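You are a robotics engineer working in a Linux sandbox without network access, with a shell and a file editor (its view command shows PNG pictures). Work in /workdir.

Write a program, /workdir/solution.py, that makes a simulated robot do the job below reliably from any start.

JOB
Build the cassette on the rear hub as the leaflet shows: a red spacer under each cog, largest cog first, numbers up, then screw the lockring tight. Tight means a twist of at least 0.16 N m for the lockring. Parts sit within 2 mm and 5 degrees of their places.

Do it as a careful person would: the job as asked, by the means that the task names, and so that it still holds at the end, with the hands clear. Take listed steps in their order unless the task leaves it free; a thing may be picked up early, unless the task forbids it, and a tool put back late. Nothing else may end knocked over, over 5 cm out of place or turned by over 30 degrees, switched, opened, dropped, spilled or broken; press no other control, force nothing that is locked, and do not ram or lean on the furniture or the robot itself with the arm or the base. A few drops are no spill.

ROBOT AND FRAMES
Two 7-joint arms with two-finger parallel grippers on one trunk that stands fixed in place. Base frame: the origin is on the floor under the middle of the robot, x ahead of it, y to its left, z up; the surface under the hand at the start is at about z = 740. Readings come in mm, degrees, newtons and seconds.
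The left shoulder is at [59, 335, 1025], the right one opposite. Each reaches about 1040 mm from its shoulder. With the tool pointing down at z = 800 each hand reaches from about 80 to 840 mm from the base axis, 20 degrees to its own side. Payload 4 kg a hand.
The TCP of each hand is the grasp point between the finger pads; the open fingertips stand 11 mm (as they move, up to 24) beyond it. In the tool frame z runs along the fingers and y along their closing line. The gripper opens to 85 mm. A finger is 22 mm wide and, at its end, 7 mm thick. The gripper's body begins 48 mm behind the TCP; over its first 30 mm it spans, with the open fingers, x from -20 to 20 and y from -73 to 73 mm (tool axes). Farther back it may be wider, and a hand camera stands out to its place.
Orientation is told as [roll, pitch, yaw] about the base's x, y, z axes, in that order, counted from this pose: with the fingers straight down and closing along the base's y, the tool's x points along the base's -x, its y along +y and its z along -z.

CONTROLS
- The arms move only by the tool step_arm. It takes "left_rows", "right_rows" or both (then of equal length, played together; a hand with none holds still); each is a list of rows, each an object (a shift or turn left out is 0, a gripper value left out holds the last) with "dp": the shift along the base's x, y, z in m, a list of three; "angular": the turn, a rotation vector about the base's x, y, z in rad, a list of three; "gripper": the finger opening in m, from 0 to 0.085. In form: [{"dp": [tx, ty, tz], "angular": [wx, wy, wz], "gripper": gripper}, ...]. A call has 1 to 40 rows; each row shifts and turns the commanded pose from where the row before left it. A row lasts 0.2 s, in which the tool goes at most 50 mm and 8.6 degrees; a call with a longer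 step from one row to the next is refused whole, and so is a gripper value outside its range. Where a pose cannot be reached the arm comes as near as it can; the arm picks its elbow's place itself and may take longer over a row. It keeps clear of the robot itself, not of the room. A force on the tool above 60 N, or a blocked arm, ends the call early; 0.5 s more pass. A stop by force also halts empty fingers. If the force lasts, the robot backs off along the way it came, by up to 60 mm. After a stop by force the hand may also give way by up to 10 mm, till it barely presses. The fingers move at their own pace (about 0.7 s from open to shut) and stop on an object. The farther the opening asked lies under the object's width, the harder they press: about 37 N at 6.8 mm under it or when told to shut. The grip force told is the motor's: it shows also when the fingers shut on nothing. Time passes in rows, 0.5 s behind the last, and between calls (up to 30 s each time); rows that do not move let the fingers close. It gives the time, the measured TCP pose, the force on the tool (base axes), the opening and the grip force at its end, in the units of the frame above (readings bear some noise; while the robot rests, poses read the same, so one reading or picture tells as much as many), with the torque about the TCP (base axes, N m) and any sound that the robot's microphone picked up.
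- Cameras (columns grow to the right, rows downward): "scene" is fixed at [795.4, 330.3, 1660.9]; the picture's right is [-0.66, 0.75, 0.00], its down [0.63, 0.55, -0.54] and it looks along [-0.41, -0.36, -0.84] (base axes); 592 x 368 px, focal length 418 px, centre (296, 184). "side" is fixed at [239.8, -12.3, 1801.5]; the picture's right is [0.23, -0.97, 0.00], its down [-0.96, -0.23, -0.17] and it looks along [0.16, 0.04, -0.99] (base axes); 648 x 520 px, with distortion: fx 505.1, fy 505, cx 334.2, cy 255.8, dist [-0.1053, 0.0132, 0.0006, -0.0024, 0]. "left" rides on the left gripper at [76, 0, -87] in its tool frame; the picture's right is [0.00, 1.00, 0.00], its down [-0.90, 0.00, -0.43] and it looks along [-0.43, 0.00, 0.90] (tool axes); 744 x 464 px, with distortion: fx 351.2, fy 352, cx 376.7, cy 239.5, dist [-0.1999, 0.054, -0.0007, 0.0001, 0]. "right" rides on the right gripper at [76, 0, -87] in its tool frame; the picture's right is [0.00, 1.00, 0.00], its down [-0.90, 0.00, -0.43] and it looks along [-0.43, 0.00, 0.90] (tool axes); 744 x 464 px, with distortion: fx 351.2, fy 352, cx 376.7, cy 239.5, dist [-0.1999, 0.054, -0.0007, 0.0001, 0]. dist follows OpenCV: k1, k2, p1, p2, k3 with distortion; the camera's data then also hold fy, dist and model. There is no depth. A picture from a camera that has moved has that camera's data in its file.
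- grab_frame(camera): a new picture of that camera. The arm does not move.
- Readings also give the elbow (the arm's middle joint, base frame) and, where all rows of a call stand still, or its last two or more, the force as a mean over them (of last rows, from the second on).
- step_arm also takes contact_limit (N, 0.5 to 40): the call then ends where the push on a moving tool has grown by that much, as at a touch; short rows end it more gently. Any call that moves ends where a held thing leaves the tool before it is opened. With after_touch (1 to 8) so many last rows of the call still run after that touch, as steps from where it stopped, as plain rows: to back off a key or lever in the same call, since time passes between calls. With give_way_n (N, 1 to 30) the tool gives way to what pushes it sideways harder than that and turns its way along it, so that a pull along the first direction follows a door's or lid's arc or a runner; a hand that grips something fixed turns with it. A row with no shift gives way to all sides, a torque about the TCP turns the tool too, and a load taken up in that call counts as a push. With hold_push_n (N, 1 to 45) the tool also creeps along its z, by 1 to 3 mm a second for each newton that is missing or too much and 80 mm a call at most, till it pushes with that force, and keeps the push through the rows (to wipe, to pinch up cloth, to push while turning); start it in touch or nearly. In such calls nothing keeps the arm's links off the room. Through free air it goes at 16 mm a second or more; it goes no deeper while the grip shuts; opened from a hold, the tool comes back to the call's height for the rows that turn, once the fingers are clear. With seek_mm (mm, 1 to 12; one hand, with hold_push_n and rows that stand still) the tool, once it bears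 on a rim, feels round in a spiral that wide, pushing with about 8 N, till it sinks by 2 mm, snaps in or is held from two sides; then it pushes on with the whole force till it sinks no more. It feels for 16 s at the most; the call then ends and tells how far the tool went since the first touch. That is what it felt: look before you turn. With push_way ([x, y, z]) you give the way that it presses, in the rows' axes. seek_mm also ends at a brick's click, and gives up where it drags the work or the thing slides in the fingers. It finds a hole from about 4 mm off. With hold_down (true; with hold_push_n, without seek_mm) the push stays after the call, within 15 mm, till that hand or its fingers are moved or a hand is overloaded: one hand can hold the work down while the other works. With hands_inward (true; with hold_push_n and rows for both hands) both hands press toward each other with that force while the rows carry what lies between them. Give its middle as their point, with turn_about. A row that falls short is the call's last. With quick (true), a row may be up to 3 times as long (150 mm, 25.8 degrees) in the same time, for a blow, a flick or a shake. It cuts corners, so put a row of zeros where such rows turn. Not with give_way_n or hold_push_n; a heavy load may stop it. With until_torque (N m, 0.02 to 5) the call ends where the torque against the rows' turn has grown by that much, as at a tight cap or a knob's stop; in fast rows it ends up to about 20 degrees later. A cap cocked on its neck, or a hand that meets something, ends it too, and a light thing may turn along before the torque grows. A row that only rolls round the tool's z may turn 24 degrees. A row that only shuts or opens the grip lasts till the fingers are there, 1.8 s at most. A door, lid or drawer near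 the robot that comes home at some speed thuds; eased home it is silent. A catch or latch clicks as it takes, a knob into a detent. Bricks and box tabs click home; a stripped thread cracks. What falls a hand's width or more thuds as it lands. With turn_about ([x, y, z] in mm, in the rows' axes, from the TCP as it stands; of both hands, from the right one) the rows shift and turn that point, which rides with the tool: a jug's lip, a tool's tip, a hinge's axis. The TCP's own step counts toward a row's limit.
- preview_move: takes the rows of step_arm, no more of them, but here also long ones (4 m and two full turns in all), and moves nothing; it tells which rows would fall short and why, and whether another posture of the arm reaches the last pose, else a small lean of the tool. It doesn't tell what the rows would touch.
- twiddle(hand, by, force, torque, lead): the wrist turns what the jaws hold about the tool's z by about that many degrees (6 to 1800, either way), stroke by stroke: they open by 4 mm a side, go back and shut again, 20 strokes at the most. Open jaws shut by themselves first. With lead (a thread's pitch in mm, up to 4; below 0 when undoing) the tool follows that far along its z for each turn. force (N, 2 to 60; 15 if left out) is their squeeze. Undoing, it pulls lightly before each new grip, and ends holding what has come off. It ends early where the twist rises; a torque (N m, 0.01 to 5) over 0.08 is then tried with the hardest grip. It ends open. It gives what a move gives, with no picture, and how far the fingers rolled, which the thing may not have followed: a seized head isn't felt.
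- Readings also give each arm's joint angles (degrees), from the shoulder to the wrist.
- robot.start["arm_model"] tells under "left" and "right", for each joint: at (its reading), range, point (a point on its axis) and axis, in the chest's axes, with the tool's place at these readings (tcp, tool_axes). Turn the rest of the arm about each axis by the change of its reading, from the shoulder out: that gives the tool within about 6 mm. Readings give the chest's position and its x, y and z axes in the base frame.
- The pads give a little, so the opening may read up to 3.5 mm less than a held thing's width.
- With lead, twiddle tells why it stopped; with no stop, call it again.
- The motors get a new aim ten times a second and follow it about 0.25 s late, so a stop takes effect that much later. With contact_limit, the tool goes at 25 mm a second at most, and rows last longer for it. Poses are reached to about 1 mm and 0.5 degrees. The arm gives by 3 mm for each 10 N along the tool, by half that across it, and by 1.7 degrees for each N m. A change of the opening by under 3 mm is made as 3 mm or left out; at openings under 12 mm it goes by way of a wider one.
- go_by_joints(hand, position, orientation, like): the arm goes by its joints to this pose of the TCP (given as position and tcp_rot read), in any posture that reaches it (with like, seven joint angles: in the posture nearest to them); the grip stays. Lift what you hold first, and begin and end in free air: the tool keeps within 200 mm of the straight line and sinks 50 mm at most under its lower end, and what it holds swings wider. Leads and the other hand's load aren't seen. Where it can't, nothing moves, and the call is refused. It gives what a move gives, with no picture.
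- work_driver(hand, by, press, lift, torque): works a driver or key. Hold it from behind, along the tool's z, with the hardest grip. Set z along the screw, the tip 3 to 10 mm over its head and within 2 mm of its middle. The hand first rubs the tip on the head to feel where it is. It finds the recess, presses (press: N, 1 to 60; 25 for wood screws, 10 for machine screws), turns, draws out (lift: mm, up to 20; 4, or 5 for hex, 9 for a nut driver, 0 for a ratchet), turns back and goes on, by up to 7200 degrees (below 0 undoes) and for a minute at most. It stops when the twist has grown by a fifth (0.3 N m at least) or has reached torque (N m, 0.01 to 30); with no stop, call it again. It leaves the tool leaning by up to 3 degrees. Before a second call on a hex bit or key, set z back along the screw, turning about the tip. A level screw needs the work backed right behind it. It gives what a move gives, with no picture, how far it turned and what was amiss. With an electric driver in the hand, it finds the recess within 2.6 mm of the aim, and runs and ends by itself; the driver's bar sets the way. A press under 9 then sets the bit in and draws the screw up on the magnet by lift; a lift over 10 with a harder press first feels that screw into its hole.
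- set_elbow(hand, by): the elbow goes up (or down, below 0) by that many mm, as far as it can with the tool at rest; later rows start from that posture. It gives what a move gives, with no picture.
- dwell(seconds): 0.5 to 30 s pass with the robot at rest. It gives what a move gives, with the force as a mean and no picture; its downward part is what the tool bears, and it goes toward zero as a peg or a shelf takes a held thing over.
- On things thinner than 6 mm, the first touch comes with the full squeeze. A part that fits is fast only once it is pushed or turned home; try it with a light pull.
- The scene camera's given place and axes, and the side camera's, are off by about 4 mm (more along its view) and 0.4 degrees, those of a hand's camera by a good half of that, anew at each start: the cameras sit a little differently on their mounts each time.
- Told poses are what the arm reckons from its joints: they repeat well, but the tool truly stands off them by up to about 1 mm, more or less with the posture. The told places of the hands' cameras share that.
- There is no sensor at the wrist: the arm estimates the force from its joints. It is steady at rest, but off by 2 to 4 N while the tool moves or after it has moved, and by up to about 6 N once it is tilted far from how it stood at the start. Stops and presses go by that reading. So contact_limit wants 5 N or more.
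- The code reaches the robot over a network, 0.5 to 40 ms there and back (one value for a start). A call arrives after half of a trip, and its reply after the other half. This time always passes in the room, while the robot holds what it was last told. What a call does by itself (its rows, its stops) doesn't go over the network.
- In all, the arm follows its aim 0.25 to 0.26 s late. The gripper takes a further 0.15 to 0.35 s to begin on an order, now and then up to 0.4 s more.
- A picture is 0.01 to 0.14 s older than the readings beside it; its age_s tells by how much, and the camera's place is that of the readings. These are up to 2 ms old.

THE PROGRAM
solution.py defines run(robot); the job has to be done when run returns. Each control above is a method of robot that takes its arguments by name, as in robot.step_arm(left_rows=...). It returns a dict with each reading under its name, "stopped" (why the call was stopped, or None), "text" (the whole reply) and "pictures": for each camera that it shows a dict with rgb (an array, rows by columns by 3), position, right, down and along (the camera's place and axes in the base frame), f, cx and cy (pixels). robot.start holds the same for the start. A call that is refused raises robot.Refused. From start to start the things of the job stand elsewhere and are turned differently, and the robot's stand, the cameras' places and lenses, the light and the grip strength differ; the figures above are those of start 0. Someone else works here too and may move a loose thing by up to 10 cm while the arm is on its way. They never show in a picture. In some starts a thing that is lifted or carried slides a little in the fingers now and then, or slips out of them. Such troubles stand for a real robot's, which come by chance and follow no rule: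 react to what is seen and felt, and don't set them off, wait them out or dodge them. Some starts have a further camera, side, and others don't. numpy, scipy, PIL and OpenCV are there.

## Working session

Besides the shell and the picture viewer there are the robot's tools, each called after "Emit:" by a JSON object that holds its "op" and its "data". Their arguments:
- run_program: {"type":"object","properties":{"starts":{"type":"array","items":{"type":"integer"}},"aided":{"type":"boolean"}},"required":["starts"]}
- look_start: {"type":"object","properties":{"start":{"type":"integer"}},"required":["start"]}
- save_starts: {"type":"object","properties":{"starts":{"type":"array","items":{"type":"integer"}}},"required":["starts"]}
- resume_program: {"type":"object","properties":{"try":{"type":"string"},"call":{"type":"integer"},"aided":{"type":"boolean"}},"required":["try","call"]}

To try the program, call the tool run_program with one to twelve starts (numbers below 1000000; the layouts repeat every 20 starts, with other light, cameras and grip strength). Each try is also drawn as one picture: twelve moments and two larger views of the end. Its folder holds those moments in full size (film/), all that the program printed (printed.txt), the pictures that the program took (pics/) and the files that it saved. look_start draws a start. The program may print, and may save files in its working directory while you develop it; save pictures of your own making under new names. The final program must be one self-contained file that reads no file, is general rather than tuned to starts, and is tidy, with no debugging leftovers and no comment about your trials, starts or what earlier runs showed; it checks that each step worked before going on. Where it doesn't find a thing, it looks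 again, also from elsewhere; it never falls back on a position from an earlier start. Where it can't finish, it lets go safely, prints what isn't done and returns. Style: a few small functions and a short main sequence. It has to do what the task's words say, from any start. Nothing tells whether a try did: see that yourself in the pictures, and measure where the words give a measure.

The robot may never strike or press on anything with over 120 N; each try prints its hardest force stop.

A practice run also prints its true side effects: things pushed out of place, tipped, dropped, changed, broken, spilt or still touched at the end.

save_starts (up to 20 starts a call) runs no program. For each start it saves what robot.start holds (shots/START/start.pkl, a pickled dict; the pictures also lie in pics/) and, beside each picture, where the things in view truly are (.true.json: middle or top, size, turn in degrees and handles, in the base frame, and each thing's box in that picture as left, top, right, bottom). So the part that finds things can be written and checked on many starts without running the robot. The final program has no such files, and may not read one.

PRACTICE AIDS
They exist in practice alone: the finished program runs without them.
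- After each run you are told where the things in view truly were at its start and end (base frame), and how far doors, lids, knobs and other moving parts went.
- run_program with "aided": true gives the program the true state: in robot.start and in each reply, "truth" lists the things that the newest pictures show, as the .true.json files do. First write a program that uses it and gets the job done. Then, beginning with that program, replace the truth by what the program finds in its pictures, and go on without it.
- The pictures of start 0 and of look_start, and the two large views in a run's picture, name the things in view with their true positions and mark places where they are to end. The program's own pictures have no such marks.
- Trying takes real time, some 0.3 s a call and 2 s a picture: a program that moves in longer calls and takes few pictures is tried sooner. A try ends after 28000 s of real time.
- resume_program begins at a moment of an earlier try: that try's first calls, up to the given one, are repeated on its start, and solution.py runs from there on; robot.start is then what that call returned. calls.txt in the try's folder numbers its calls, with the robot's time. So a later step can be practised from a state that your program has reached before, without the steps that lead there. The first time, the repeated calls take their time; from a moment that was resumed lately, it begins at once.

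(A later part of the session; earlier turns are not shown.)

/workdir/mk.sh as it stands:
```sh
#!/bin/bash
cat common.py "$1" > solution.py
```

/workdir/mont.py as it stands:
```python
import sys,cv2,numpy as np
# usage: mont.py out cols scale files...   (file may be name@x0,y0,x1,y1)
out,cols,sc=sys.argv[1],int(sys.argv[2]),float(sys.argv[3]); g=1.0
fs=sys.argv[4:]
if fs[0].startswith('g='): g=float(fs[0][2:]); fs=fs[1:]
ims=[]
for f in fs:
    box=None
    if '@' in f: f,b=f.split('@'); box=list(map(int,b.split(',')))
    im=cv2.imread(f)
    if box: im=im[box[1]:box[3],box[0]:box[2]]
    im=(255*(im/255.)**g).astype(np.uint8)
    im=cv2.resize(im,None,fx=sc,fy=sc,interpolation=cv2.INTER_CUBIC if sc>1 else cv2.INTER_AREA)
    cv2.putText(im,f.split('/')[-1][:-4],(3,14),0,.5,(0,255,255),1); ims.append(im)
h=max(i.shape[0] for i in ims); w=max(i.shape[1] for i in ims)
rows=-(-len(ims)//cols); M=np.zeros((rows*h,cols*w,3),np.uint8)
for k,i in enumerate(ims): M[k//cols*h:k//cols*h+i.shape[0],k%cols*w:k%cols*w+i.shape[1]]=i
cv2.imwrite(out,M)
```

View /workdir/v/a.png

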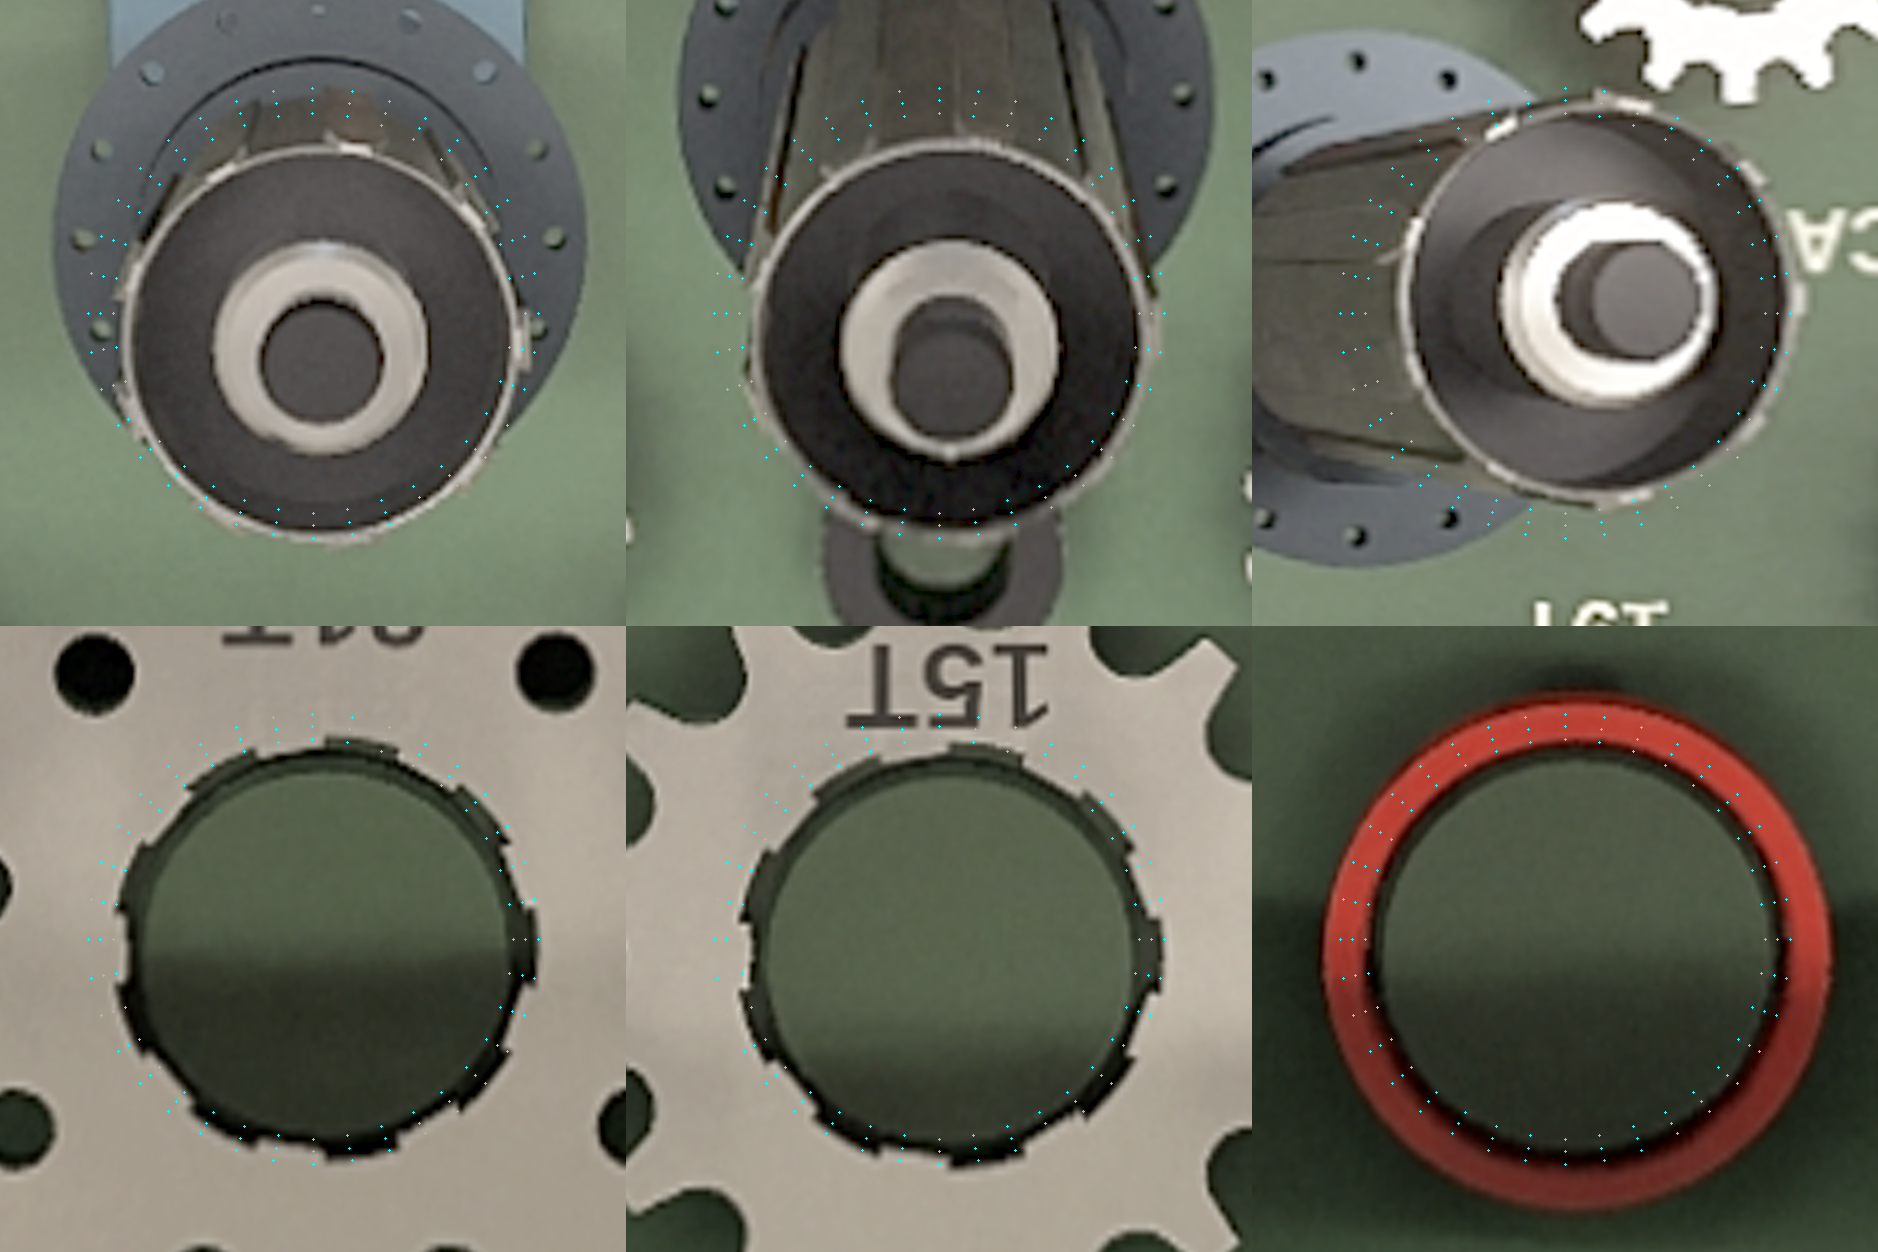

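```bash
cd /workdir; cat > common.py <<'EOF'
import numpy as np, cv2, pickle, time
from scipy.spatial.transform import Rotation as Rot
R0=np.diag([-1.,1.,-1.])
def rot_of(rpy): return Rot.from_euler('xyz',rpy,degrees=True).as_matrix()@R0
def rpy_of(R): return Rot.from_matrix(R@R0).as_euler('xyz',degrees=True)
def ext(w): return 11+np.sqrt(57.15**2-(w/2-4.9)**2)-43.04
class Arm:
    def __init__(s,robot,side):
        s.robot=robot; s.side=side; s.last=robot.start
        s.p=s.pos(); s.R=s.rot()
    def pos(s): return np.array(s.last[s.side+'_position'],float)
    def rot(s): return rot_of(s.last[s.side+'_tcp_rot'])
    def force(s): return np.array(s.last[s.side+'_contact_force'],float)
    def gap(s): return s.last[s.side+'_finger_gap']
    def call(s,rows,**kw):
        r=s.robot.step_arm(**{s.side+'_rows':rows},**kw); s.last=r
        return r
    def go(s,p=None,rpy=None,grip=None,step=40,astep=8,show=True,still=0,**kw):
        p0=s.p; Ra=s.R
        p=p0 if p is None else np.array(p,float)
        R=Ra if rpy is None else rot_of(rpy)
        w=Rot.from_matrix(R@Ra.T).as_rotvec(); d=p-p0
        n=int(max(1,np.ceil(np.linalg.norm(d)/step),np.ceil(np.degrees(np.linalg.norm(w))/astep)))
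        row={'dp':(d/n/1000).tolist(),'angular':(w/n).tolist()}
        if grip is not None: row['gripper']=grip/1000
        rows=[row]*n+[{}]*still
        s.p=p; s.R=R
        while rows:
            r=s.call(rows[:40],**kw); rows=rows[40:]
            if r['stopped']:
                s.p=s.pos(); break
        if show: s.show('go')
        return r
    def grip(s,w,still=2):
        s.call([{'gripper':w/1000}]+[{}]*still); s.show('grip %g'%w)
    def dwell(s,t=.5):
        s.last=s.robot.dwell(seconds=t); s.show('dwell')
    def show(s,tag=''):
        r=s.last; k=s.side
        print(tag,k[0],'t',r['clock'],'p',r[k+'_position'],'err',np.round(s.pos()-s.p,1).tolist(),'rot',r[k+'_tcp_rot'],'F',r[k+'_contact_force'],'T',r[k+'_ft_torque'],'gap',r[k+'_finger_gap'],r[k+'_grip_force'],'stop',r['stopped'],flush=True)
    def snap(s,name,cam=None):
        cam=cam or s.side
        r=s.robot.grab_frame(camera=cam); s.last=r
        p=dict(r['pictures'][cam]); p['tcp']=s.pos(); p['R']=s.rot(); p['gap']=s.last[s.side+'_finger_gap']; p['truth']=r.get('truth')
        pickle.dump(p,open(name+'.pkl','wb')); cv2.imwrite(name+'.png',p['rgb'][:,:,::-1])
        return p
    def tell(s,*names):
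        t=s.last.get('truth')
        if isinstance(t,dict): t=t.get('things',t)
        for x in t or []:
            if any(n in x['name'] for n in names): print('   truth',x['name'],x['centre'],x['yaw'],x['tilt'])
EOF
cat > e2.py <<'EOF'
def run(robot):
    L=Arm(robot,'left'); Rr=Arm(robot,'right')
    Rr.go([380,-330,1100],[0,0,0])
    L.go([530,110,900],[0,0,0])
    for i in range(4): L.dwell()
    for d in ([.3,0,0],[.3,0,0],[.3,0,0],[-.3,0,0],[-.3,0,0],[0,.3,0],[0,.3,0],[0,-.3,0],[0,-.3,0],[0,0,.3],[0,0,-.3],[0,0,-.3]):
        L.go(L.p+d,still=2)
    L.dwell(2)
    print('mat touch')
    for w in (85,60,41,10):
        L.go([530,110,790],[0,0,0],grip=w,still=4)
        L.go([530,110,742+ext(w)+5],still=2)
        r=L.go([530,110,742+ext(w)-6],step=.5,contact_limit=5); print(w,ext(w),r['text'][:200] if w==85 else ''); L.dwell(); L.dwell()
        L.go(L.p+[0,0,10])
        L.snap('b_w%d'%w)
    L.go([600,110,850],grip=85)
    print('cog 15')
    for yaw in (0,6,12,18):
        L.go([458,198,800],[0,0,yaw],grip=85,still=2)
        L.go([458,198,757+ext(64)],still=2,step=10)
        L.grip(55); L.snap('b_15_%d'%yaw); L.tell('fifteen'); L.grip(75)
    L.go([458,198,820],[0,0,0],grip=85)
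    print('cog 21')
    L.go([570,186,790],still=2)
    L.go([570,186,762+11+3],still=2)
    L.go([570,186,762+11-7],step=.5,contact_limit=5); L.dwell(); L.snap('b_21'); L.tell('twenty')
    L.go([570,186,850])
EOF
./mk.sh e2.py
```

```text
(no output)
```

Emit:
{"op": "run_program", "data": {"starts": [0], "aided": true}}

```text
start 0: the program crashed; ended at 33 s after 26 calls; force stops 0; side effects: none; picture: runs/003_start0/film.png
truly, at the start (base frame, mm): cassette spacer middle [374.0, 207.0, 755.0], turned -90.0 degrees; twenty-one-tooth cog middle [570.0, 186.0, 761.0], turned -90.0 degrees; cassette spacer middle [374.0, 138.0, 755.0], turned -90.0 degrees; nineteen-tooth cog middle [635.0, 90.0, 761.0], turned -90.0 degrees; cassette spacer middle [374.0, 69.0, 755.0], turned -90.0 degrees; seventeen-tooth cog middle [635.0, -88.0, 761.0], turned -90.0 degrees; cassette spacer middle [374.0, 0.0, 755.0], turned -90.0 degrees; sixteen-tooth cog middle [568.0, -190.0, 761.0], turned -90.0 degrees; cassette spacer middle [374.0, -69.0, 755.0], turned -90.0 degrees; fifteen-tooth cog middle [458.0, 198.0, 761.0], turned -90.0 degrees; cassette spacer middle [374.0, -138.0, 755.0], turned -90.0 degrees; fourteen-tooth cog middle [462.0, 103.0, 761.0], turned -90.0 degrees; cassette spacer middle [374.0, -207.0, 755.0], turned -90.0 degrees; thirteen-tooth cog middle [462.0, -103.0, 761.0], turned -90.0 degrees; cassette spacer middle [442.0, 0.0, 755.0], turned -90.0 degrees; twelve-tooth cog middle [458.0, -198.0, 761.0], turned -90.0 degrees
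truly, at the end (base frame, mm): cassette spacer middle [374.0, 207.0, 755.0], turned -90.0 degrees; twenty-one-tooth cog middle [567.0, 182.0, 762.0], turned -88.0 degrees; cassette spacer middle [374.0, 138.0, 755.0], turned -90.0 degrees; nineteen-tooth cog middle [635.0, 90.0, 761.0], turned -90.0 degrees; cassette spacer middle [374.0, 69.0, 755.0], turned -90.0 degrees; seventeen-tooth cog middle [635.0, -88.0, 761.0], turned -90.0 degrees; cassette spacer middle [374.0, 0.0, 755.0], turned -90.0 degrees; sixteen-tooth cog middle [568.0, -190.0, 761.0], turned -90.0 degrees; cassette spacer middle [374.0, -69.0, 755.0], turned -90.0 degrees; fifteen-tooth cog middle [458.0, 198.0, 761.0], turned -90.0 degrees; cassette spacer middle [374.0, -138.0, 755.0], turned -90.0 degrees; fourteen-tooth cog middle [462.0, 103.0, 761.0], turned -90.0 degrees; cassette spacer middle [374.0, -207.0, 755.0], turned -90.0 degrees; thirteen-tooth cog middle [462.0, -103.0, 761.0], turned -90.0 degrees; cassette spacer middle [442.0, 0.0, 755.0], turned -90.0 degrees; twelve-tooth cog middle [458.0, -198.0, 761.0], turned -90.0 degrees
 [-2.0, -0.3, -0.5] T [0.06, -0.33, -0.07] gap 85.2 0.0 stop None
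go l t 21.6 p [530.5, 109.9, 900.1] err [0.2, -0.1, 0.1] rot [0.0, 0.1, 0.1] F [-2.0, -0.3, -0.4] T [0.06, -0.32, -0.07] gap 85.2 0.1 stop None
go l t 22.7 p [530.5, 109.9, 900.1] err [0.2, -0.1, 0.4] rot [0.0, 0.1, 0.1] F [-2.0, -0.3, -0.4] T [0.06, -0.33, -0.07] gap 85.2 0.0 stop None
dwell l t 25.2 p [530.5, 109.9, 900.1] err [0.2, -0.1, 0.4] rot [0.0, 0.1, 0.1] F [-2.0, -0.3, -0.4] T [0.05, -0.32, -0.07] gap 85.2 0.0 stop None
mat touch
go l t 27.2 p [530.2, 109.9, 790.1] err [0.2, -0.1, 0.1] rot [0.0, 0.1, 0.1] F [-0.5, 0.5, -0.1] T [-0.2, -0.15, -0.18] gap 85.2 0.0 stop None
go l t 28.3 p [530.3, 109.4, 758.4] err [0.3, -0.6, 0.4] rot [0.1, 0.0, 0.1] F [-0.6, -1.3, -0.2] T [0.25, -0.05, -0.17] gap 85.2 0.5 stop None
go l t 30.4 p [530.2, 109.8, 757.5] err [0.0, 0.0, 0.0] rot [0.5, -0.1, 0.3] F [-2.0, -1.3, 1.4] T [0.23, -0.21, -0.11] gap 85.6 0.9 stop stopped in row 8 (left hand): the force on the tool changed by as much as was asked; the commanded pose now lies on the row's line, as far along as the tool got
85 10.999081077550898 clock: 30.4
left_position: [530.2, 109.8, 757.5]
left_tcp_rot: [0.5, -0.1, 0.3]
left_contact_force: [-2.0, -1.3, 1.4]
left_ft_torque: [0.23, -0.21, -0.11]
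left_finger_gap: 85.6
left_grip_force: 0.9
le
dwell l t 31.4 p [530.2, 109.7, 757.6] err [0.0, -0.1, 0.1] rot [0.4, -0.1, 0.3] F [-2.3, -1.4, 1.2] T [0.22, -0.19, -0.12] gap 85.2 0.0 stop None
dwell l t 32.5 p [530.2, 109.8, 757.6] err [0.0, 0.0, 0.1] rot [0.4, -0.1, 0.3] F [-2.4, -1.4, 1.3] T [0.22, -0.19, -0.11] gap 85.2 0.1 stop None
go l t 33.2 p [530.0, 110.6, 767.6] err [-0.2, 0.8, 0.1] rot [-0.2, 0.0, 0.3] F [-2.5, -0.9, -1.7] T [0.13, -0.41, -0.28] gap 85.2 0.1 stop None
Traceback (most recent call last):
  File "solution.py", line 66, in run
    L.snap('b_w%d'%w)
    ~~~~~~^^^^^^^^^^^
  File "solution.py", line 44, in snap
    p=dict(r['pictures'][cam]); p['tcp']=s.pos(); p['R']=s.rot(); p['gap']=s.last[s.side+'_finger_gap']; p['truth']=r.get('truth')
                                         ~~~~~^^
  File "solution.py", line 11, in pos
    def pos(s): return np.array(s.last[s.side+'_position'],float)
                                ~~~~~~^^^^^^^^^^^^^^^^^^^^
KeyError: 'left_position'
```

Emit:
{"op": "run_program", "data": {"starts": [0], "aided": true}}

```text
start 0: the program ran to its end; ended at 70 s after 54 calls; force stops 0; side effects: none; picture: runs/004_start0/film.png
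truly, at the start (base frame, mm): cassette spacer middle [374.0, 207.0, 755.0], turned -90.0 degrees; twenty-one-tooth cog middle [570.0, 186.0, 761.0], turned -90.0 degrees; cassette spacer middle [374.0, 138.0, 755.0], turned -90.0 degrees; nineteen-tooth cog middle [635.0, 90.0, 761.0], turned -90.0 degrees; cassette spacer middle [374.0, 69.0, 755.0], turned -90.0 degrees; seventeen-tooth cog middle [635.0, -88.0, 761.0], turned -90.0 degrees; cassette spacer middle [374.0, 0.0, 755.0], turned -90.0 degrees; sixteen-tooth cog middle [568.0, -190.0, 761.0], turned -90.0 degrees; cassette spacer middle [374.0, -69.0, 755.0], turned -90.0 degrees; fifteen-tooth cog middle [458.0, 198.0, 761.0], turned -90.0 degrees; cassette spacer middle [374.0, -138.0, 755.0], turned -90.0 degrees; fourteen-tooth cog middle [462.0, 103.0, 761.0], turned -90.0 degrees; cassette spacer middle [374.0, -207.0, 755.0], turned -90.0 degrees; thirteen-tooth cog middle [462.0, -103.0, 761.0], turned -90.0 degrees; cassette spacer middle [442.0, 0.0, 755.0], turned -90.0 degrees; twelve-tooth cog middle [458.0, -198.0, 761.0], turned -90.0 degrees
truly, at the end (base frame, mm): cassette spacer middle [374.0, 207.0, 755.0], turned -90.0 degrees; twenty-one-tooth cog middle [570.0, 186.0, 761.0], turned -90.0 degrees; cassette spacer middle [374.0, 138.0, 755.0], turned -90.0 degrees; nineteen-tooth cog middle [635.0, 90.0, 761.0], turned -90.0 degrees; cassette spacer middle [374.0, 69.0, 755.0], turned -90.0 degrees; seventeen-tooth cog middle [635.0, -88.0, 761.0], turned -90.0 degrees; cassette spacer middle [374.0, 0.0, 755.0], turned -90.0 degrees; sixteen-tooth cog middle [568.0, -190.0, 761.0], turned -90.0 degrees; cassette spacer middle [374.0, -69.0, 755.0], turned -90.0 degrees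; fifteen-tooth cog middle [458.0, 198.0, 761.0], turned -90.0 degrees; cassette spacer middle [374.0, -138.0, 755.0], turned -90.0 degrees; fourteen-tooth cog middle [462.0, 103.0, 761.0], turned -90.0 degrees; cassette spacer middle [374.0, -207.0, 755.0], turned -90.0 degrees; thirteen-tooth cog middle [462.0, -103.0, 761.0], turned -90.0 degrees; cassette spacer middle [442.0, 0.0, 755.0], turned -90.0 degrees; twelve-tooth cog middle [458.0, -198.0, 761.0], turned -90.0 degrees
 err [-1.0, 0.2, 0.6] rot [0.0, 0.1, 5.8] F [-1.8, 0.0, -1.3] T [0.06, -0.22, -0.04] gap 75.6 0.0 stop None
go l t 50.7 p [457.7, 197.8, 799.9] err [-0.3, -0.2, -0.1] rot [-0.1, -0.1, 12.0] F [-2.8, 0.2, -1.7] T [0.16, -0.44, -0.22] gap 85.2 0.0 stop None
go l t 52.3 p [457.3, 198.5, 775.4] err [-0.7, 0.5, 0.1] rot [0.0, 0.0, 12.0] F [-1.1, 0.5, -0.7] T [0.1, -0.34, -0.06] gap 85.2 0.1 stop None
grip 55 l t 54.0 p [457.4, 198.4, 775.7] err [-0.6, 0.4, 0.4] rot [-0.1, -0.1, 12.0] F [-1.1, 0.3, 0.2] T [0.07, -0.35, -0.06] gap 64.8 30.6 stop None
   truth fifteen-tooth cog [458.0, 198.0, 761.0] -90.0 1
grip 75 l t 55.6 p [457.4, 198.4, 775.7] err [-0.6, 0.4, 0.4] rot [-0.1, -0.1, 12.0] F [-1.2, 0.5, -0.6] T [0.1, -0.35, -0.06] gap 75.6 0.0 stop None
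go l t 56.7 p [457.3, 198.6, 800.6] err [-0.7, 0.6, 0.6] rot [-0.1, -0.2, 18.1] F [-0.9, 0.8, -1.8] T [-0.03, -0.27, -0.14] gap 85.2 0.1 stop None
go l t 58.2 p [457.8, 198.3, 776.1] err [-0.2, 0.3, 0.8] rot [0.0, -0.1, 18.1] F [-2.6, 1.1, 0.6] T [-0.16, -0.5, -0.12] gap 85.2 0.1 stop None
grip 55 l t 60.0 p [457.7, 198.3, 776.2] err [-0.3, 0.3, 0.9] rot [0.0, -0.1, 18.1] F [-2.6, 0.9, 0.8] T [-0.13, -0.49, -0.11] gap 64.8 31.1 stop None
   truth fifteen-tooth cog [458.0, 198.0, 761.0] -90.0 1
grip 75 l t 61.6 p [457.8, 198.3, 776.2] err [-0.2, 0.3, 0.9] rot [0.0, -0.1, 18.1] F [-2.6, 1.1, 0.6] T [-0.16, -0.5, -0.11] gap 74.8 0.1 stop None
go l t 62.7 p [457.6, 197.9, 821.0] err [-0.4, -0.1, 1.0] rot [-0.1, -0.3, -0.1] F [-2.0, -1.0, -0.3] T [0.14, -0.09, -0.19] gap 84.8 0.0 stop None
cog 21
go l t 64.2 p [569.5, 185.8, 790.2] err [-0.5, -0.2, 0.2] rot [-0.1, 0.0, 0.0] F [-2.6, 0.3, -0.9] T [0.01, -0.33, -0.21] gap 84.8 0.1 stop None
go l t 65.4 p [569.3, 186.6, 776.5] err [-0.7, 0.6, 0.5] rot [-0.1, 0.0, 0.0] F [-2.0, 1.2, -3.2] T [0.08, -0.22, -0.02] gap 84.8 0.1 stop None
go l t 68.2 p [569.6, 186.8, 772.4] err [0.0, 0.0, 0.0] rot [0.0, 0.0, 0.0] F [-2.0, -0.9, 0.7] T [0.43, -0.16, -0.07] gap 84.8 0.5 stop stopped in row 11 (left hand): the force on the tool changed by as much as was asked; the commanded pose now lies on the row's line, as far along as the tool got
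dwell l t 69.2 p [569.6, 186.7, 772.4] err [0.0, -0.1, 0.0] rot [0.0, 0.0, 0.0] F [-1.9, -0.8, 0.5] T [0.4, -0.16, -0.07] gap 84.8 0.3 stop None
   truth twenty-one-tooth cog [570.0, 186.0, 761.0] -90.0 0
go l t 70.2 p [569.7, 185.8, 849.9] err [-0.3, -0.2, -0.1] rot [-0.1, 0.0, 0.0] F [-0.9, -0.2, -1.1] T [0.21, -0.16, -0.11] gap 84.8 0.0 stop None
```

```bash
cd /workdir; R=runs/004_start0; cut -c1-190 $R/printed.txt | head -48;  python3 mont.py v/a.png 2 1.3 g=0.7 $R/b_{w85,w41,15_0,21}.png
```

```text
go r t 1.5 p [379.8, -330.1, 1100.0] err [-0.2, -0.1, 0.0] rot [0.1, -0.1, 0.1] F [0.5, 2.5, -3.0] T [-0.37, 0.03, 0.11] gap 85.2 0.1 stop None
go l t 3.6 p [399.9, 110.0, 899.9] err [-0.1, 0.0, -0.1] rot [0.1, 0.1, 0.1] F [-0.6, -0.8, -1.6] T [0.26, -0.09, -0.01] gap 85.2 0.1 stop None
mat touch
go l t 5.5 p [415.3, 109.7, 789.7] err [0.3, -0.3, -0.3] rot [0.0, 0.0, 0.1] F [-1.8, -0.7, -1.8] T [0.3, -0.2, -0.09] gap 85.2 0.1 stop None
go l t 6.7 p [415.5, 109.7, 758.3] err [0.5, -0.3, 0.3] rot [0.0, 0.1, 0.2] F [-1.3, -1.5, 0.9] T [0.36, -0.17, -0.04] gap 85.2 0.1 stop None
go l t 9.6 p [415.1, 109.7, 754.5] err [0.0, 0.0, 0.0] rot [0.0, 0.1, 0.1] F [-1.8, -0.9, 1.6] T [0.19, -0.3, 0.12] gap 85.2 0.2 stop stopped in row 12 (left hand): the force on the tool cha
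85 10.999081077550898
dwell l t 10.6 p [415.3, 109.7, 754.5] err [0.2, 0.0, 0.0] rot [0.0, 0.1, 0.1] F [-1.6, -0.9, 1.0] T [0.19, -0.3, 0.11] gap 85.2 0.2 stop None
go l t 11.7 p [415.5, 110.4, 764.5] err [0.4, 0.7, 0.0] rot [0.0, 0.0, 0.1] F [-1.1, -0.2, -0.9] T [0.08, -0.15, -0.05] gap 85.2 0.1 stop None
go l t 13.3 p [415.3, 109.9, 789.9] err [0.3, -0.1, -0.1] rot [0.0, 0.0, 0.1] F [-2.3, 2.2, 0.1] T [-0.32, -0.42, -0.02] gap 60.4 0.0 stop None
go l t 14.4 p [415.1, 110.6, 766.2] err [0.1, 0.6, -0.1] rot [0.0, 0.1, 0.1] F [-3.5, -0.9, 2.3] T [0.19, -0.62, 0.08] gap 60.4 0.1 stop None
go l t 17.9 p [415.3, 109.9, 762.5] err [0.0, 0.0, 0.0] rot [0.0, 0.1, 0.2] F [-1.3, -0.8, 1.7] T [0.11, -0.3, 0.1] gap 60.4 0.2 stop stopped in row 15 (left hand): the force on the tool cha
60 19.303086194735116
dwell l t 19.0 p [415.3, 109.9, 762.5] err [0.0, 0.0, 0.0] rot [0.0, 0.0, 0.1] F [-1.3, -0.9, 1.3] T [0.11, -0.26, 0.09] gap 60.4 0.2 stop None
go l t 20.1 p [415.3, 110.2, 772.4] err [0.0, 0.3, -0.1] rot [0.0, 0.0, 0.1] F [0.0, 0.3, -1.3] T [-0.02, -0.14, -0.25] gap 60.4 0.1 stop None
go l t 21.7 p [414.4, 110.5, 789.8] err [-0.6, 0.5, -0.2] rot [0.0, 0.0, 0.1] F [-0.5, -1.7, -0.6] T [0.3, -0.1, -0.2] gap 41.2 0.2 stop None
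go l t 22.8 p [414.8, 110.5, 769.8] err [-0.2, 0.5, -0.1] rot [0.0, 0.1, 0.1] F [-1.8, 0.8, -1.2] T [-0.07, -0.44, -0.11] gap 41.2 0.1 stop None
go l t 25.3 p [414.9, 110.7, 765.8] err [0.0, 0.0, 0.0] rot [0.0, 0.1, 0.1] F [0.3, 0.5, 1.1] T [-0.08, -0.02, -0.17] gap 41.2 0.1 stop stopped in row 10 (left hand): the force on the tool c
41 22.939655328130236
dwell l t 26.3 p [415.0, 110.7, 765.8] err [0.1, 0.0, 0.0] rot [0.0, 0.0, 0.1] F [0.2, 0.4, 0.9] T [-0.07, -0.04, -0.17] gap 41.2 0.0 stop None
go l t 27.4 p [414.6, 110.5, 775.9] err [-0.3, -0.2, 0.1] rot [0.0, 0.0, 0.1] F [-2.1, 0.2, -0.9] T [0.09, -0.44, -0.35] gap 41.2 0.1 stop None
go l t 29.0 p [415.0, 109.7, 789.9] err [0.0, -0.3, -0.1] rot [0.0, 0.1, 0.1] F [-1.8, -0.7, -0.3] T [0.28, -0.43, -0.27] gap 15.2 0.2 stop None
go l t 30.1 p [414.7, 110.0, 772.0] err [-0.3, 0.0, -0.1] rot [0.0, 0.1, 0.1] F [-1.5, 0.2, -0.6] T [0.09, -0.27, 0.0] gap 15.2 0.2 stop None
go l t 33.7 p [415.6, 109.4, 767.8] err [0.0, 0.0, 0.0] rot [0.0, 0.1, 0.1] F [-1.7, 0.0, -1.1] T [0.08, -0.33, 0.12] gap 15.2 0.1 stop stopped in row 15 (left hand): the force on the tool c
15 25.050826758770974
dwell l t 34.8 p [415.6, 109.4, 767.8] err [0.0, 0.0, 0.0] rot [0.0, 0.0, 0.1] F [-1.7, 0.0, -1.7] T [0.09, -0.31, 0.12] gap 15.2 0.1 stop None
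go l t 35.9 p [414.9, 109.5, 777.7] err [-0.7, 0.1, -0.1] rot [0.0, 0.0, 0.1] F [-3.6, -0.5, -2.2] T [0.3, -0.64, -0.19] gap 15.2 0.1 stop None
go l t 37.4 p [414.5, 110.2, 850.1] err [-0.5, 0.2, 0.1] rot [-0.2, 0.1, 0.2] F [-1.3, -1.1, -1.3] T [0.35, -0.1, 0.02] gap 85.2 0.0 stop None
cog 15
go l t 38.9 p [457.0, 198.1, 799.8] err [-1.0, 0.1, -0.2] rot [-0.1, 0.0, 0.1] F [-2.3, -0.3, -1.4] T [0.18, -0.51, -0.04] gap 85.2 0.1 stop None
go l t 40.5 p [457.5, 198.3, 775.5] err [-0.5, 0.3, 0.2] rot [-0.1, 0.0, 0.1] F [0.7, 0.2, -0.4] T [0.21, 0.02, -0.06] gap 85.2 0.0 stop None
grip 55 l t 42.2 p [457.6, 198.3, 775.8] err [-0.4, 0.3, 0.5] rot [-0.1, 0.0, 0.1] F [0.7, 0.0, 0.2] T [0.22, 0.03, -0.05] gap 64.8 31.8 stop None
   truth fifteen-tooth cog [458.0, 198.0, 761.0] -90.0 0
grip 75 l t 43.8 p [457.6, 198.3, 775.2] err [-0.4, 0.3, -0.1] rot [-0.1, 0.0, 0.1] F [-1.5, 0.5, 0.1] T [0.18, -0.24, 0.0] gap 75.6 0.0 stop None
go l t 44.9 p [457.9, 197.7, 799.8] err [-0.1, -0.3, -0.2] rot [-0.1, 0.1, 5.8] F [-1.4, -0.4, -2.4] T [0.27, -0.34, -0.15] gap 85.2 0.1 stop None
go l t 46.5 p [457.0, 198.1, 775.6] err [-1.0, 0.1, 0.3] rot [-0.1, 0.1, 5.8] F [-1.8, 0.0, -1.3] T [0.06, -0.23, -0.03] gap 85.2 0.0 stop None
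grip 55 l t 48.0 p [457.0, 198.2, 775.9] err [-1.0, 0.2, 0.6] rot [0.0, 0.1, 5.8] F [-1.8, 0.2, -0.5] T [0.11, -0.22, -0.04] gap 64.8 30.3 stop None
   truth fifteen-tooth cog [458.0, 198.0, 761.0] -90.0 1
grip 75 l t 49.6 p [457.0, 198.2, 775.9] err [-1.0, 0.2, 0.6] rot [0.0, 0.1, 5.8] F [-1.8, 0.0, -1.3] T [0.06, -0.22, -0.04] gap 75.6 0.0 stop None
go l t 50.7 p [457.7, 197.8, 799.9] err [-0.3, -0.2, -0.1] rot [-0.1, -0.1, 12.0] F [-2.8, 0.2, -1.7] T [0.16, -0.44, -0.22] gap 85.2 0.0 stop None
go l t 52.3 p [457.3, 198.5, 775.4] err [-0.7, 0.5, 0.1] rot [0.0, 0.0, 12.0] F [-1.1, 0.5, -0.7] T [0.1, -0.34, -0.06] gap 85.2 0.1 stop None
grip 55 l t 54.0 p [457.4, 198.4, 775.7] err [-0.6, 0.4, 0.4] rot [-0.1, -0.1, 12.0] F [-1.1, 0.3, 0.2] T [0.07, -0.35, -0.06] gap 64.8 30.6 stop None
   truth fifteen-tooth cog [458.0, 198.0, 761.0] -90.0 1
grip 75 l t 55.6 p [457.4, 198.4, 775.7] err [-0.6, 0.4, 0.4] rot [-0.1, -0.1, 12.0] F [-1.2, 0.5, -0.6] T [0.1, -0.35, -0.06] gap 75.6 0.0 stop None
go l t 56.7 p [457.3, 198.6, 800.6] err [-0.7, 0.6, 0.6] rot [-0.1, -0.2, 18.1] F [-0.9, 0.8, -1.8] T [-0.03, -0.27, -0.14] gap 85.2 0.1 stop None
go l t 58.2 p [457.8, 198.3, 776.1] err [-0.2, 0.3, 0.8] rot [0.0, -0.1, 18.1] F [-2.6, 1.1, 0.6] T [-0.16, -0.5, -0.12] gap 85.2 0.1 stop None
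grip 55 l t 60.0 p [457.7, 198.3, 776.2] err [-0.3, 0.3, 0.9] rot [0.0, -0.1, 18.1] F [-2.6, 0.9, 0.8] T [-0.13, -0.49, -0.11] gap 64.8 31.1 stop None
   truth fifteen-tooth cog [458.0, 198.0, 761.0] -90.0 1
```

View /workdir/v/a.png

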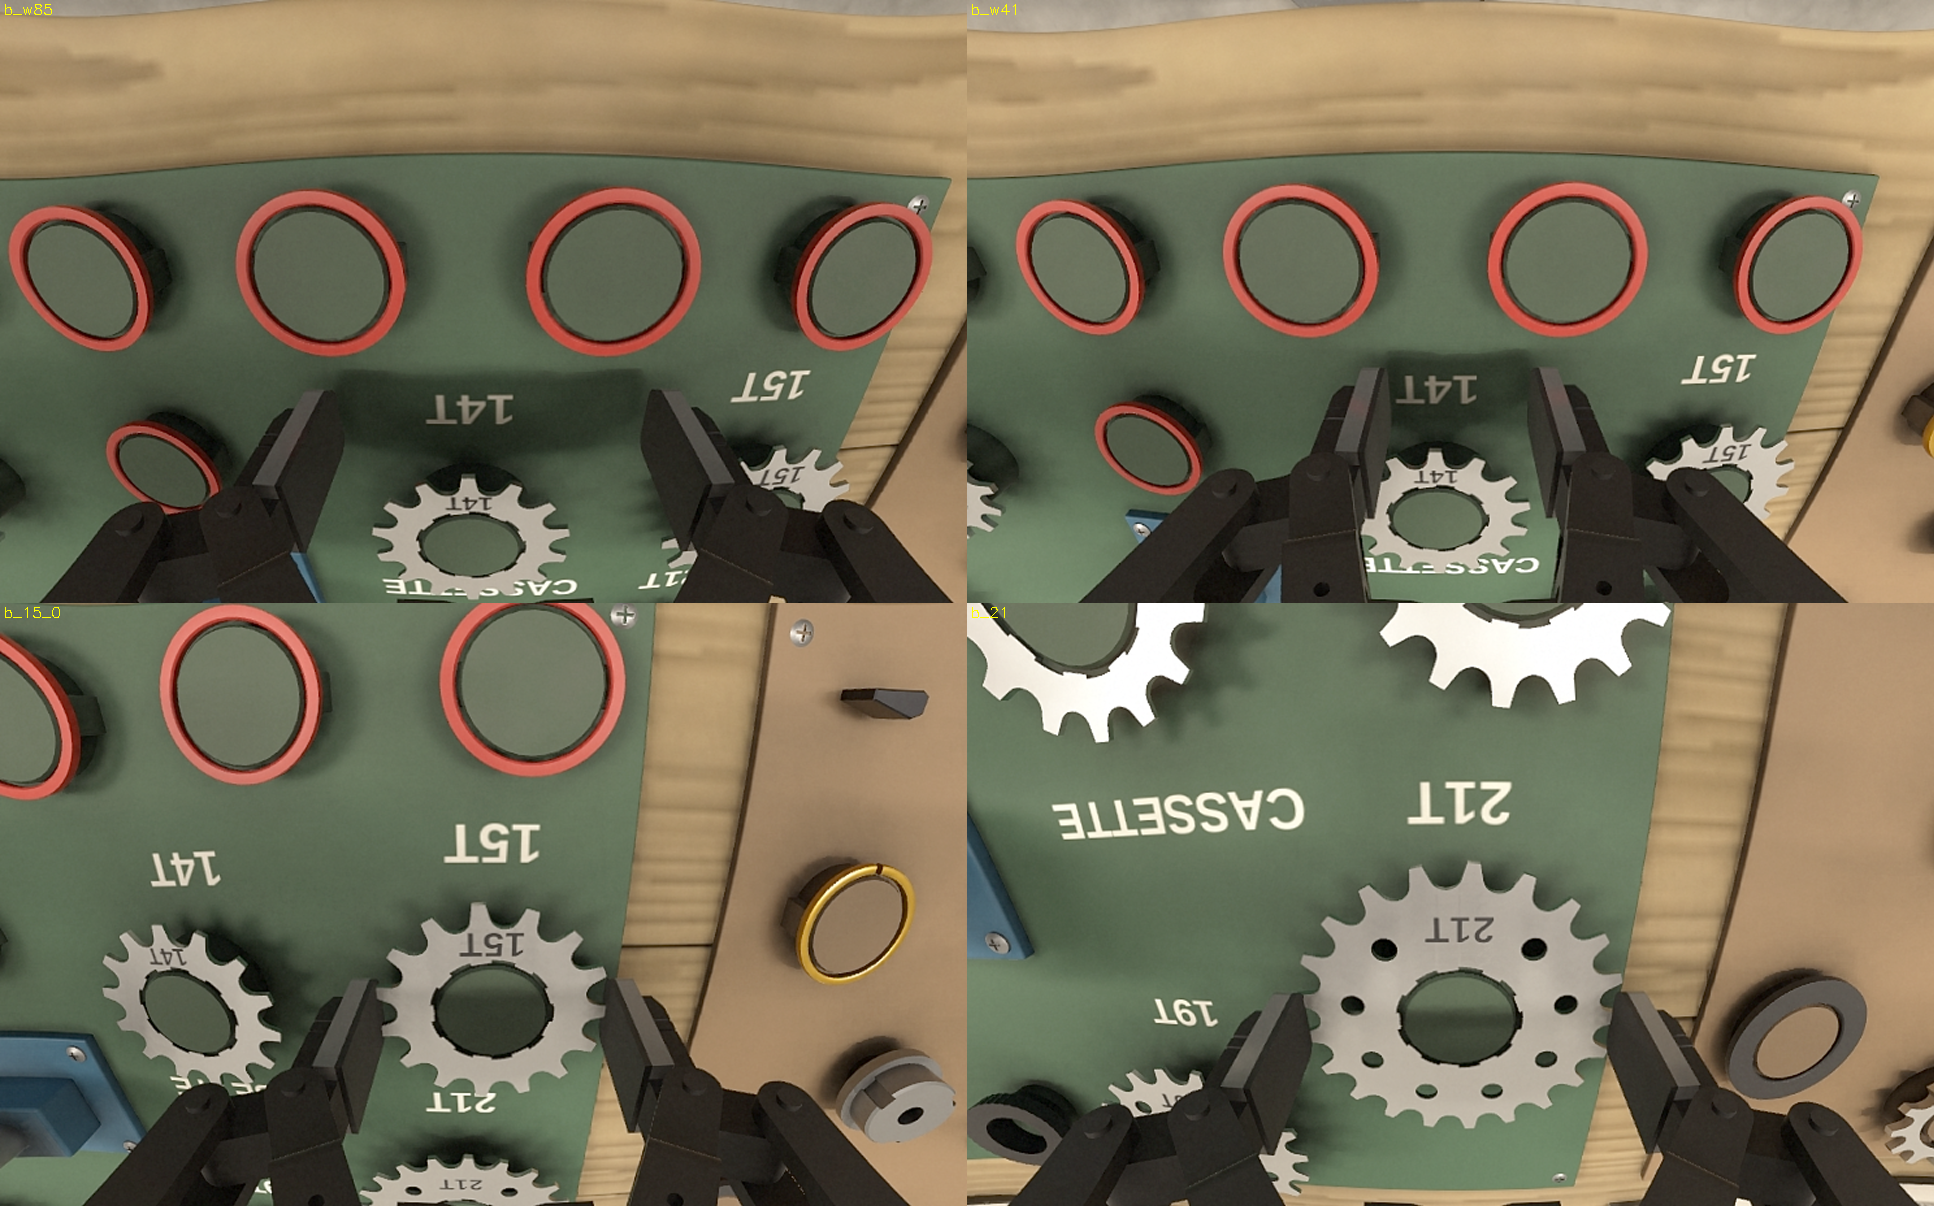

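```bash
cd /workdir; R=runs/004_start0; python3 mont.py v/a.png 2 5 g=0.45 $R/b_w85.png@0,140,180,290 $R/b_w85.png@580,140,744,290 $R/b_15_0.png@0,10,180,160  runs/002_start0/a_21side.png@100,80,280,230
cat > e3.py <<'EOF'
def precise(A,p,n=4,tol=.15):
    p=np.array(p,float)
    for i in range(n):
        e=p-A.pos()
        if np.abs(e[:2]).max()<=tol: break
        A.go(A.p+e,still=1)
def run(robot):
    L=Arm(robot,'left'); Rr=Arm(robot,'right')
    Rr.go([380,-330,1100],[0,0,0])
    L.go([442,0,930],[0,0,0],grip=52)
    L.go([442.5,0.5,790],still=1)
    L.go([442.5,0.5,752+ext(41)],still=1,step=8)
    L.grip(30); L.snap('c_0')
    L.go([442,0,800],step=10)
    L.go([442,0,890+ext(41)+8]); L.snap('c_1')
    L.go([524.5,0.5,890+ext(41)+8],still=2); L.snap('c_2'); L.tell('spacer')
    L.go([524.5,0.5,890+ext(41)],still=2); precise(L,[524.5,0.5,890+ext(41)]); L.snap('c_3'); 
    L.go(L.p+[0,0,-10],step=.5,contact_limit=5); L.dwell(); L.snap('c_4'); L.tell('spacer')
EOF
./mk.sh e3.py
```

```text
(no output)
```

Emit:
{"op": "run_program", "data": {"starts": [0], "aided": true}}

```text
start 0: the program ran to its end; ended at 23 s after 19 calls; force stops 0; side effects: cog spacer is still touched; picture: runs/005_start0/film.png
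truly, at the start (base frame, mm): cassette spacer middle [374.0, 207.0, 755.0], turned -90.0 degrees; twenty-one-tooth cog middle [570.0, 186.0, 761.0], turned -90.0 degrees; cassette spacer middle [374.0, 138.0, 755.0], turned -90.0 degrees; nineteen-tooth cog middle [635.0, 90.0, 761.0], turned -90.0 degrees; cassette spacer middle [374.0, 69.0, 755.0], turned -90.0 degrees; seventeen-tooth cog middle [635.0, -88.0, 761.0], turned -90.0 degrees; cassette spacer middle [374.0, 0.0, 755.0], turned -90.0 degrees; sixteen-tooth cog middle [568.0, -190.0, 761.0], turned -90.0 degrees; cassette spacer middle [374.0, -69.0, 755.0], turned -90.0 degrees; fifteen-tooth cog middle [458.0, 198.0, 761.0], turned -90.0 degrees; cassette spacer middle [374.0, -138.0, 755.0], turned -90.0 degrees; fourteen-tooth cog middle [462.0, 103.0, 761.0], turned -90.0 degrees; cassette spacer middle [374.0, -207.0, 755.0], turned -90.0 degrees; thirteen-tooth cog middle [462.0, -103.0, 761.0], turned -90.0 degrees; cassette spacer middle [442.0, 0.0, 755.0], turned -90.0 degrees; twelve-tooth cog middle [458.0, -198.0, 761.0], turned -90.0 degrees
truly, at the end (base frame, mm): cassette spacer middle [374.0, 207.0, 755.0], turned -90.0 degrees; twenty-one-tooth cog middle [570.0, 186.0, 761.0], turned -90.0 degrees; cassette spacer middle [374.0, 138.0, 755.0], turned -90.0 degrees; nineteen-tooth cog middle [635.0, 90.0, 761.0], turned -90.0 degrees; cassette spacer middle [374.0, 69.0, 755.0], turned -90.0 degrees; seventeen-tooth cog middle [635.0, -88.0, 761.0], turned -90.0 degrees; cassette spacer middle [374.0, 0.0, 755.0], turned -90.0 degrees; sixteen-tooth cog middle [568.0, -190.0, 761.0], turned -90.0 degrees; cassette spacer middle [374.0, -69.0, 755.0], turned -90.0 degrees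; fifteen-tooth cog middle [458.0, 198.0, 761.0], turned -90.0 degrees; cassette spacer middle [374.0, -138.0, 755.0], turned -90.0 degrees; fourteen-tooth cog middle [462.0, 103.0, 761.0], turned -90.0 degrees; cassette spacer middle [374.0, -207.0, 755.0], turned -90.0 degrees; thirteen-tooth cog middle [462.0, -103.0, 761.0], turned -90.0 degrees; cassette spacer middle [525.0, 0.0, 883.0], turned -90.0 degrees; twelve-tooth cog middle [458.0, -198.0, 761.0], turned -90.0 degrees
 [0.05, -0.53, -0.14] gap 52.4 0.0 stop None
go l t 7.8 p [442.4, -0.1, 775.6] err [-0.1, -0.6, 0.7] rot [0.0, 0.1, 0.1] F [-0.4, 1.3, 0.8] T [-0.27, -0.13, 0.15] gap 52.4 0.1 stop None
grip 30 l t 9.4 p [442.4, -0.1, 775.9] err [-0.1, -0.6, 1.0] rot [0.0, 0.1, 0.1] F [-0.5, 1.2, 1.5] T [-0.25, -0.15, 0.15] gap 41.2 33.8 stop None
go l t 10.6 p [442.2, -0.4, 800.3] err [0.2, -0.4, 0.3] rot [0.0, 0.1, 0.1] F [-1.7, 1.2, -0.5] T [-0.18, -0.38, -0.28] gap 41.2 34.5 stop None
go l t 12.1 p [441.7, -0.6, 921.8] err [-0.3, -0.6, 0.9] rot [0.0, 0.1, 0.1] F [-2.6, -1.2, -0.3] T [0.3, -0.45, -0.14] gap 41.2 34.0 stop None
go l t 13.6 p [525.0, 0.2, 921.0] err [0.5, -0.3, 0.1] rot [0.0, 0.1, 0.1] F [-1.0, 0.4, -0.8] T [-0.19, -0.22, 0.04] gap 41.2 33.8 stop None
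   truth cassette spacer [374.0, 207.0, 755.0] -90.0 0
   truth cassette spacer [374.0, 138.0, 755.0] -90.0 0
   truth cassette spacer [374.0, 69.0, 755.0] -90.0 0
   truth cassette spacer [374.0, 0.0, 755.0] -90.0 0
   truth cassette spacer [374.0, -69.0, 755.0] -90.0 0
   truth cassette spacer [374.0, -138.0, 755.0] -90.0 0
   truth cassette spacer [374.0, -207.0, 755.0] -90.0 0
   truth cassette spacer [525.0, 0.0, 901.0] -90.0 0
go l t 14.8 p [524.4, 0.2, 913.6] err [-0.1, -0.3, 0.7] rot [0.0, 0.1, 0.1] F [-2.4, 0.0, -1.4] T [0.0, -0.39, -0.08] gap 41.2 33.9 stop None
go l t 15.8 p [524.5, 0.3, 912.5] err [-0.1, -0.5, 0.2] rot [0.0, 0.1, 0.1] F [-1.0, -1.2, -0.8] T [0.21, -0.24, -0.08] gap 41.2 33.8 stop None
go l t 16.7 p [524.5, 0.2, 912.6] err [-0.1, -0.8, -0.1] rot [0.0, 0.1, 0.1] F [-0.9, -1.3, -0.8] T [0.22, -0.22, -0.09] gap 41.2 34.1 stop None
go l t 17.6 p [524.6, 0.5, 913.7] err [0.0, -0.8, 0.6] rot [0.0, 0.1, 0.1] F [-1.7, -0.8, -0.4] T [0.17, -0.39, -0.12] gap 41.2 33.9 stop None
go l t 22.2 p [525.3, 0.6, 903.8] err [0.7, -0.7, 0.7] rot [-0.1, -0.1, 0.1] F [0.1, -3.7, 1.5] T [0.25, -0.44, -0.04] gap 41.2 33.9 stop None
dwell l t 23.3 p [525.3, 0.6, 903.7] err [0.7, -0.7, 0.6] rot [-0.1, -0.1, 0.1] F [0.3, -3.9, 1.3] T [0.26, -0.45, -0.05] gap 41.2 34.1 stop None
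   truth cassette spacer [374.0, 207.0, 755.0] -90.0 0
   truth cassette spacer [374.0, 138.0, 755.0] -90.0 0
   truth cassette spacer [374.0, 69.0, 755.0] -90.0 0
   truth cassette spacer [374.0, 0.0, 755.0] -90.0 0
   truth cassette spacer [374.0, -69.0, 755.0] -90.0 0
   truth cassette spacer [374.0, -138.0, 755.0] -90.0 0
   truth cassette spacer [374.0, -207.0, 755.0] -90.0 0
   truth cassette spacer [525.0, 0.0, 883.0] -90.0 0
```

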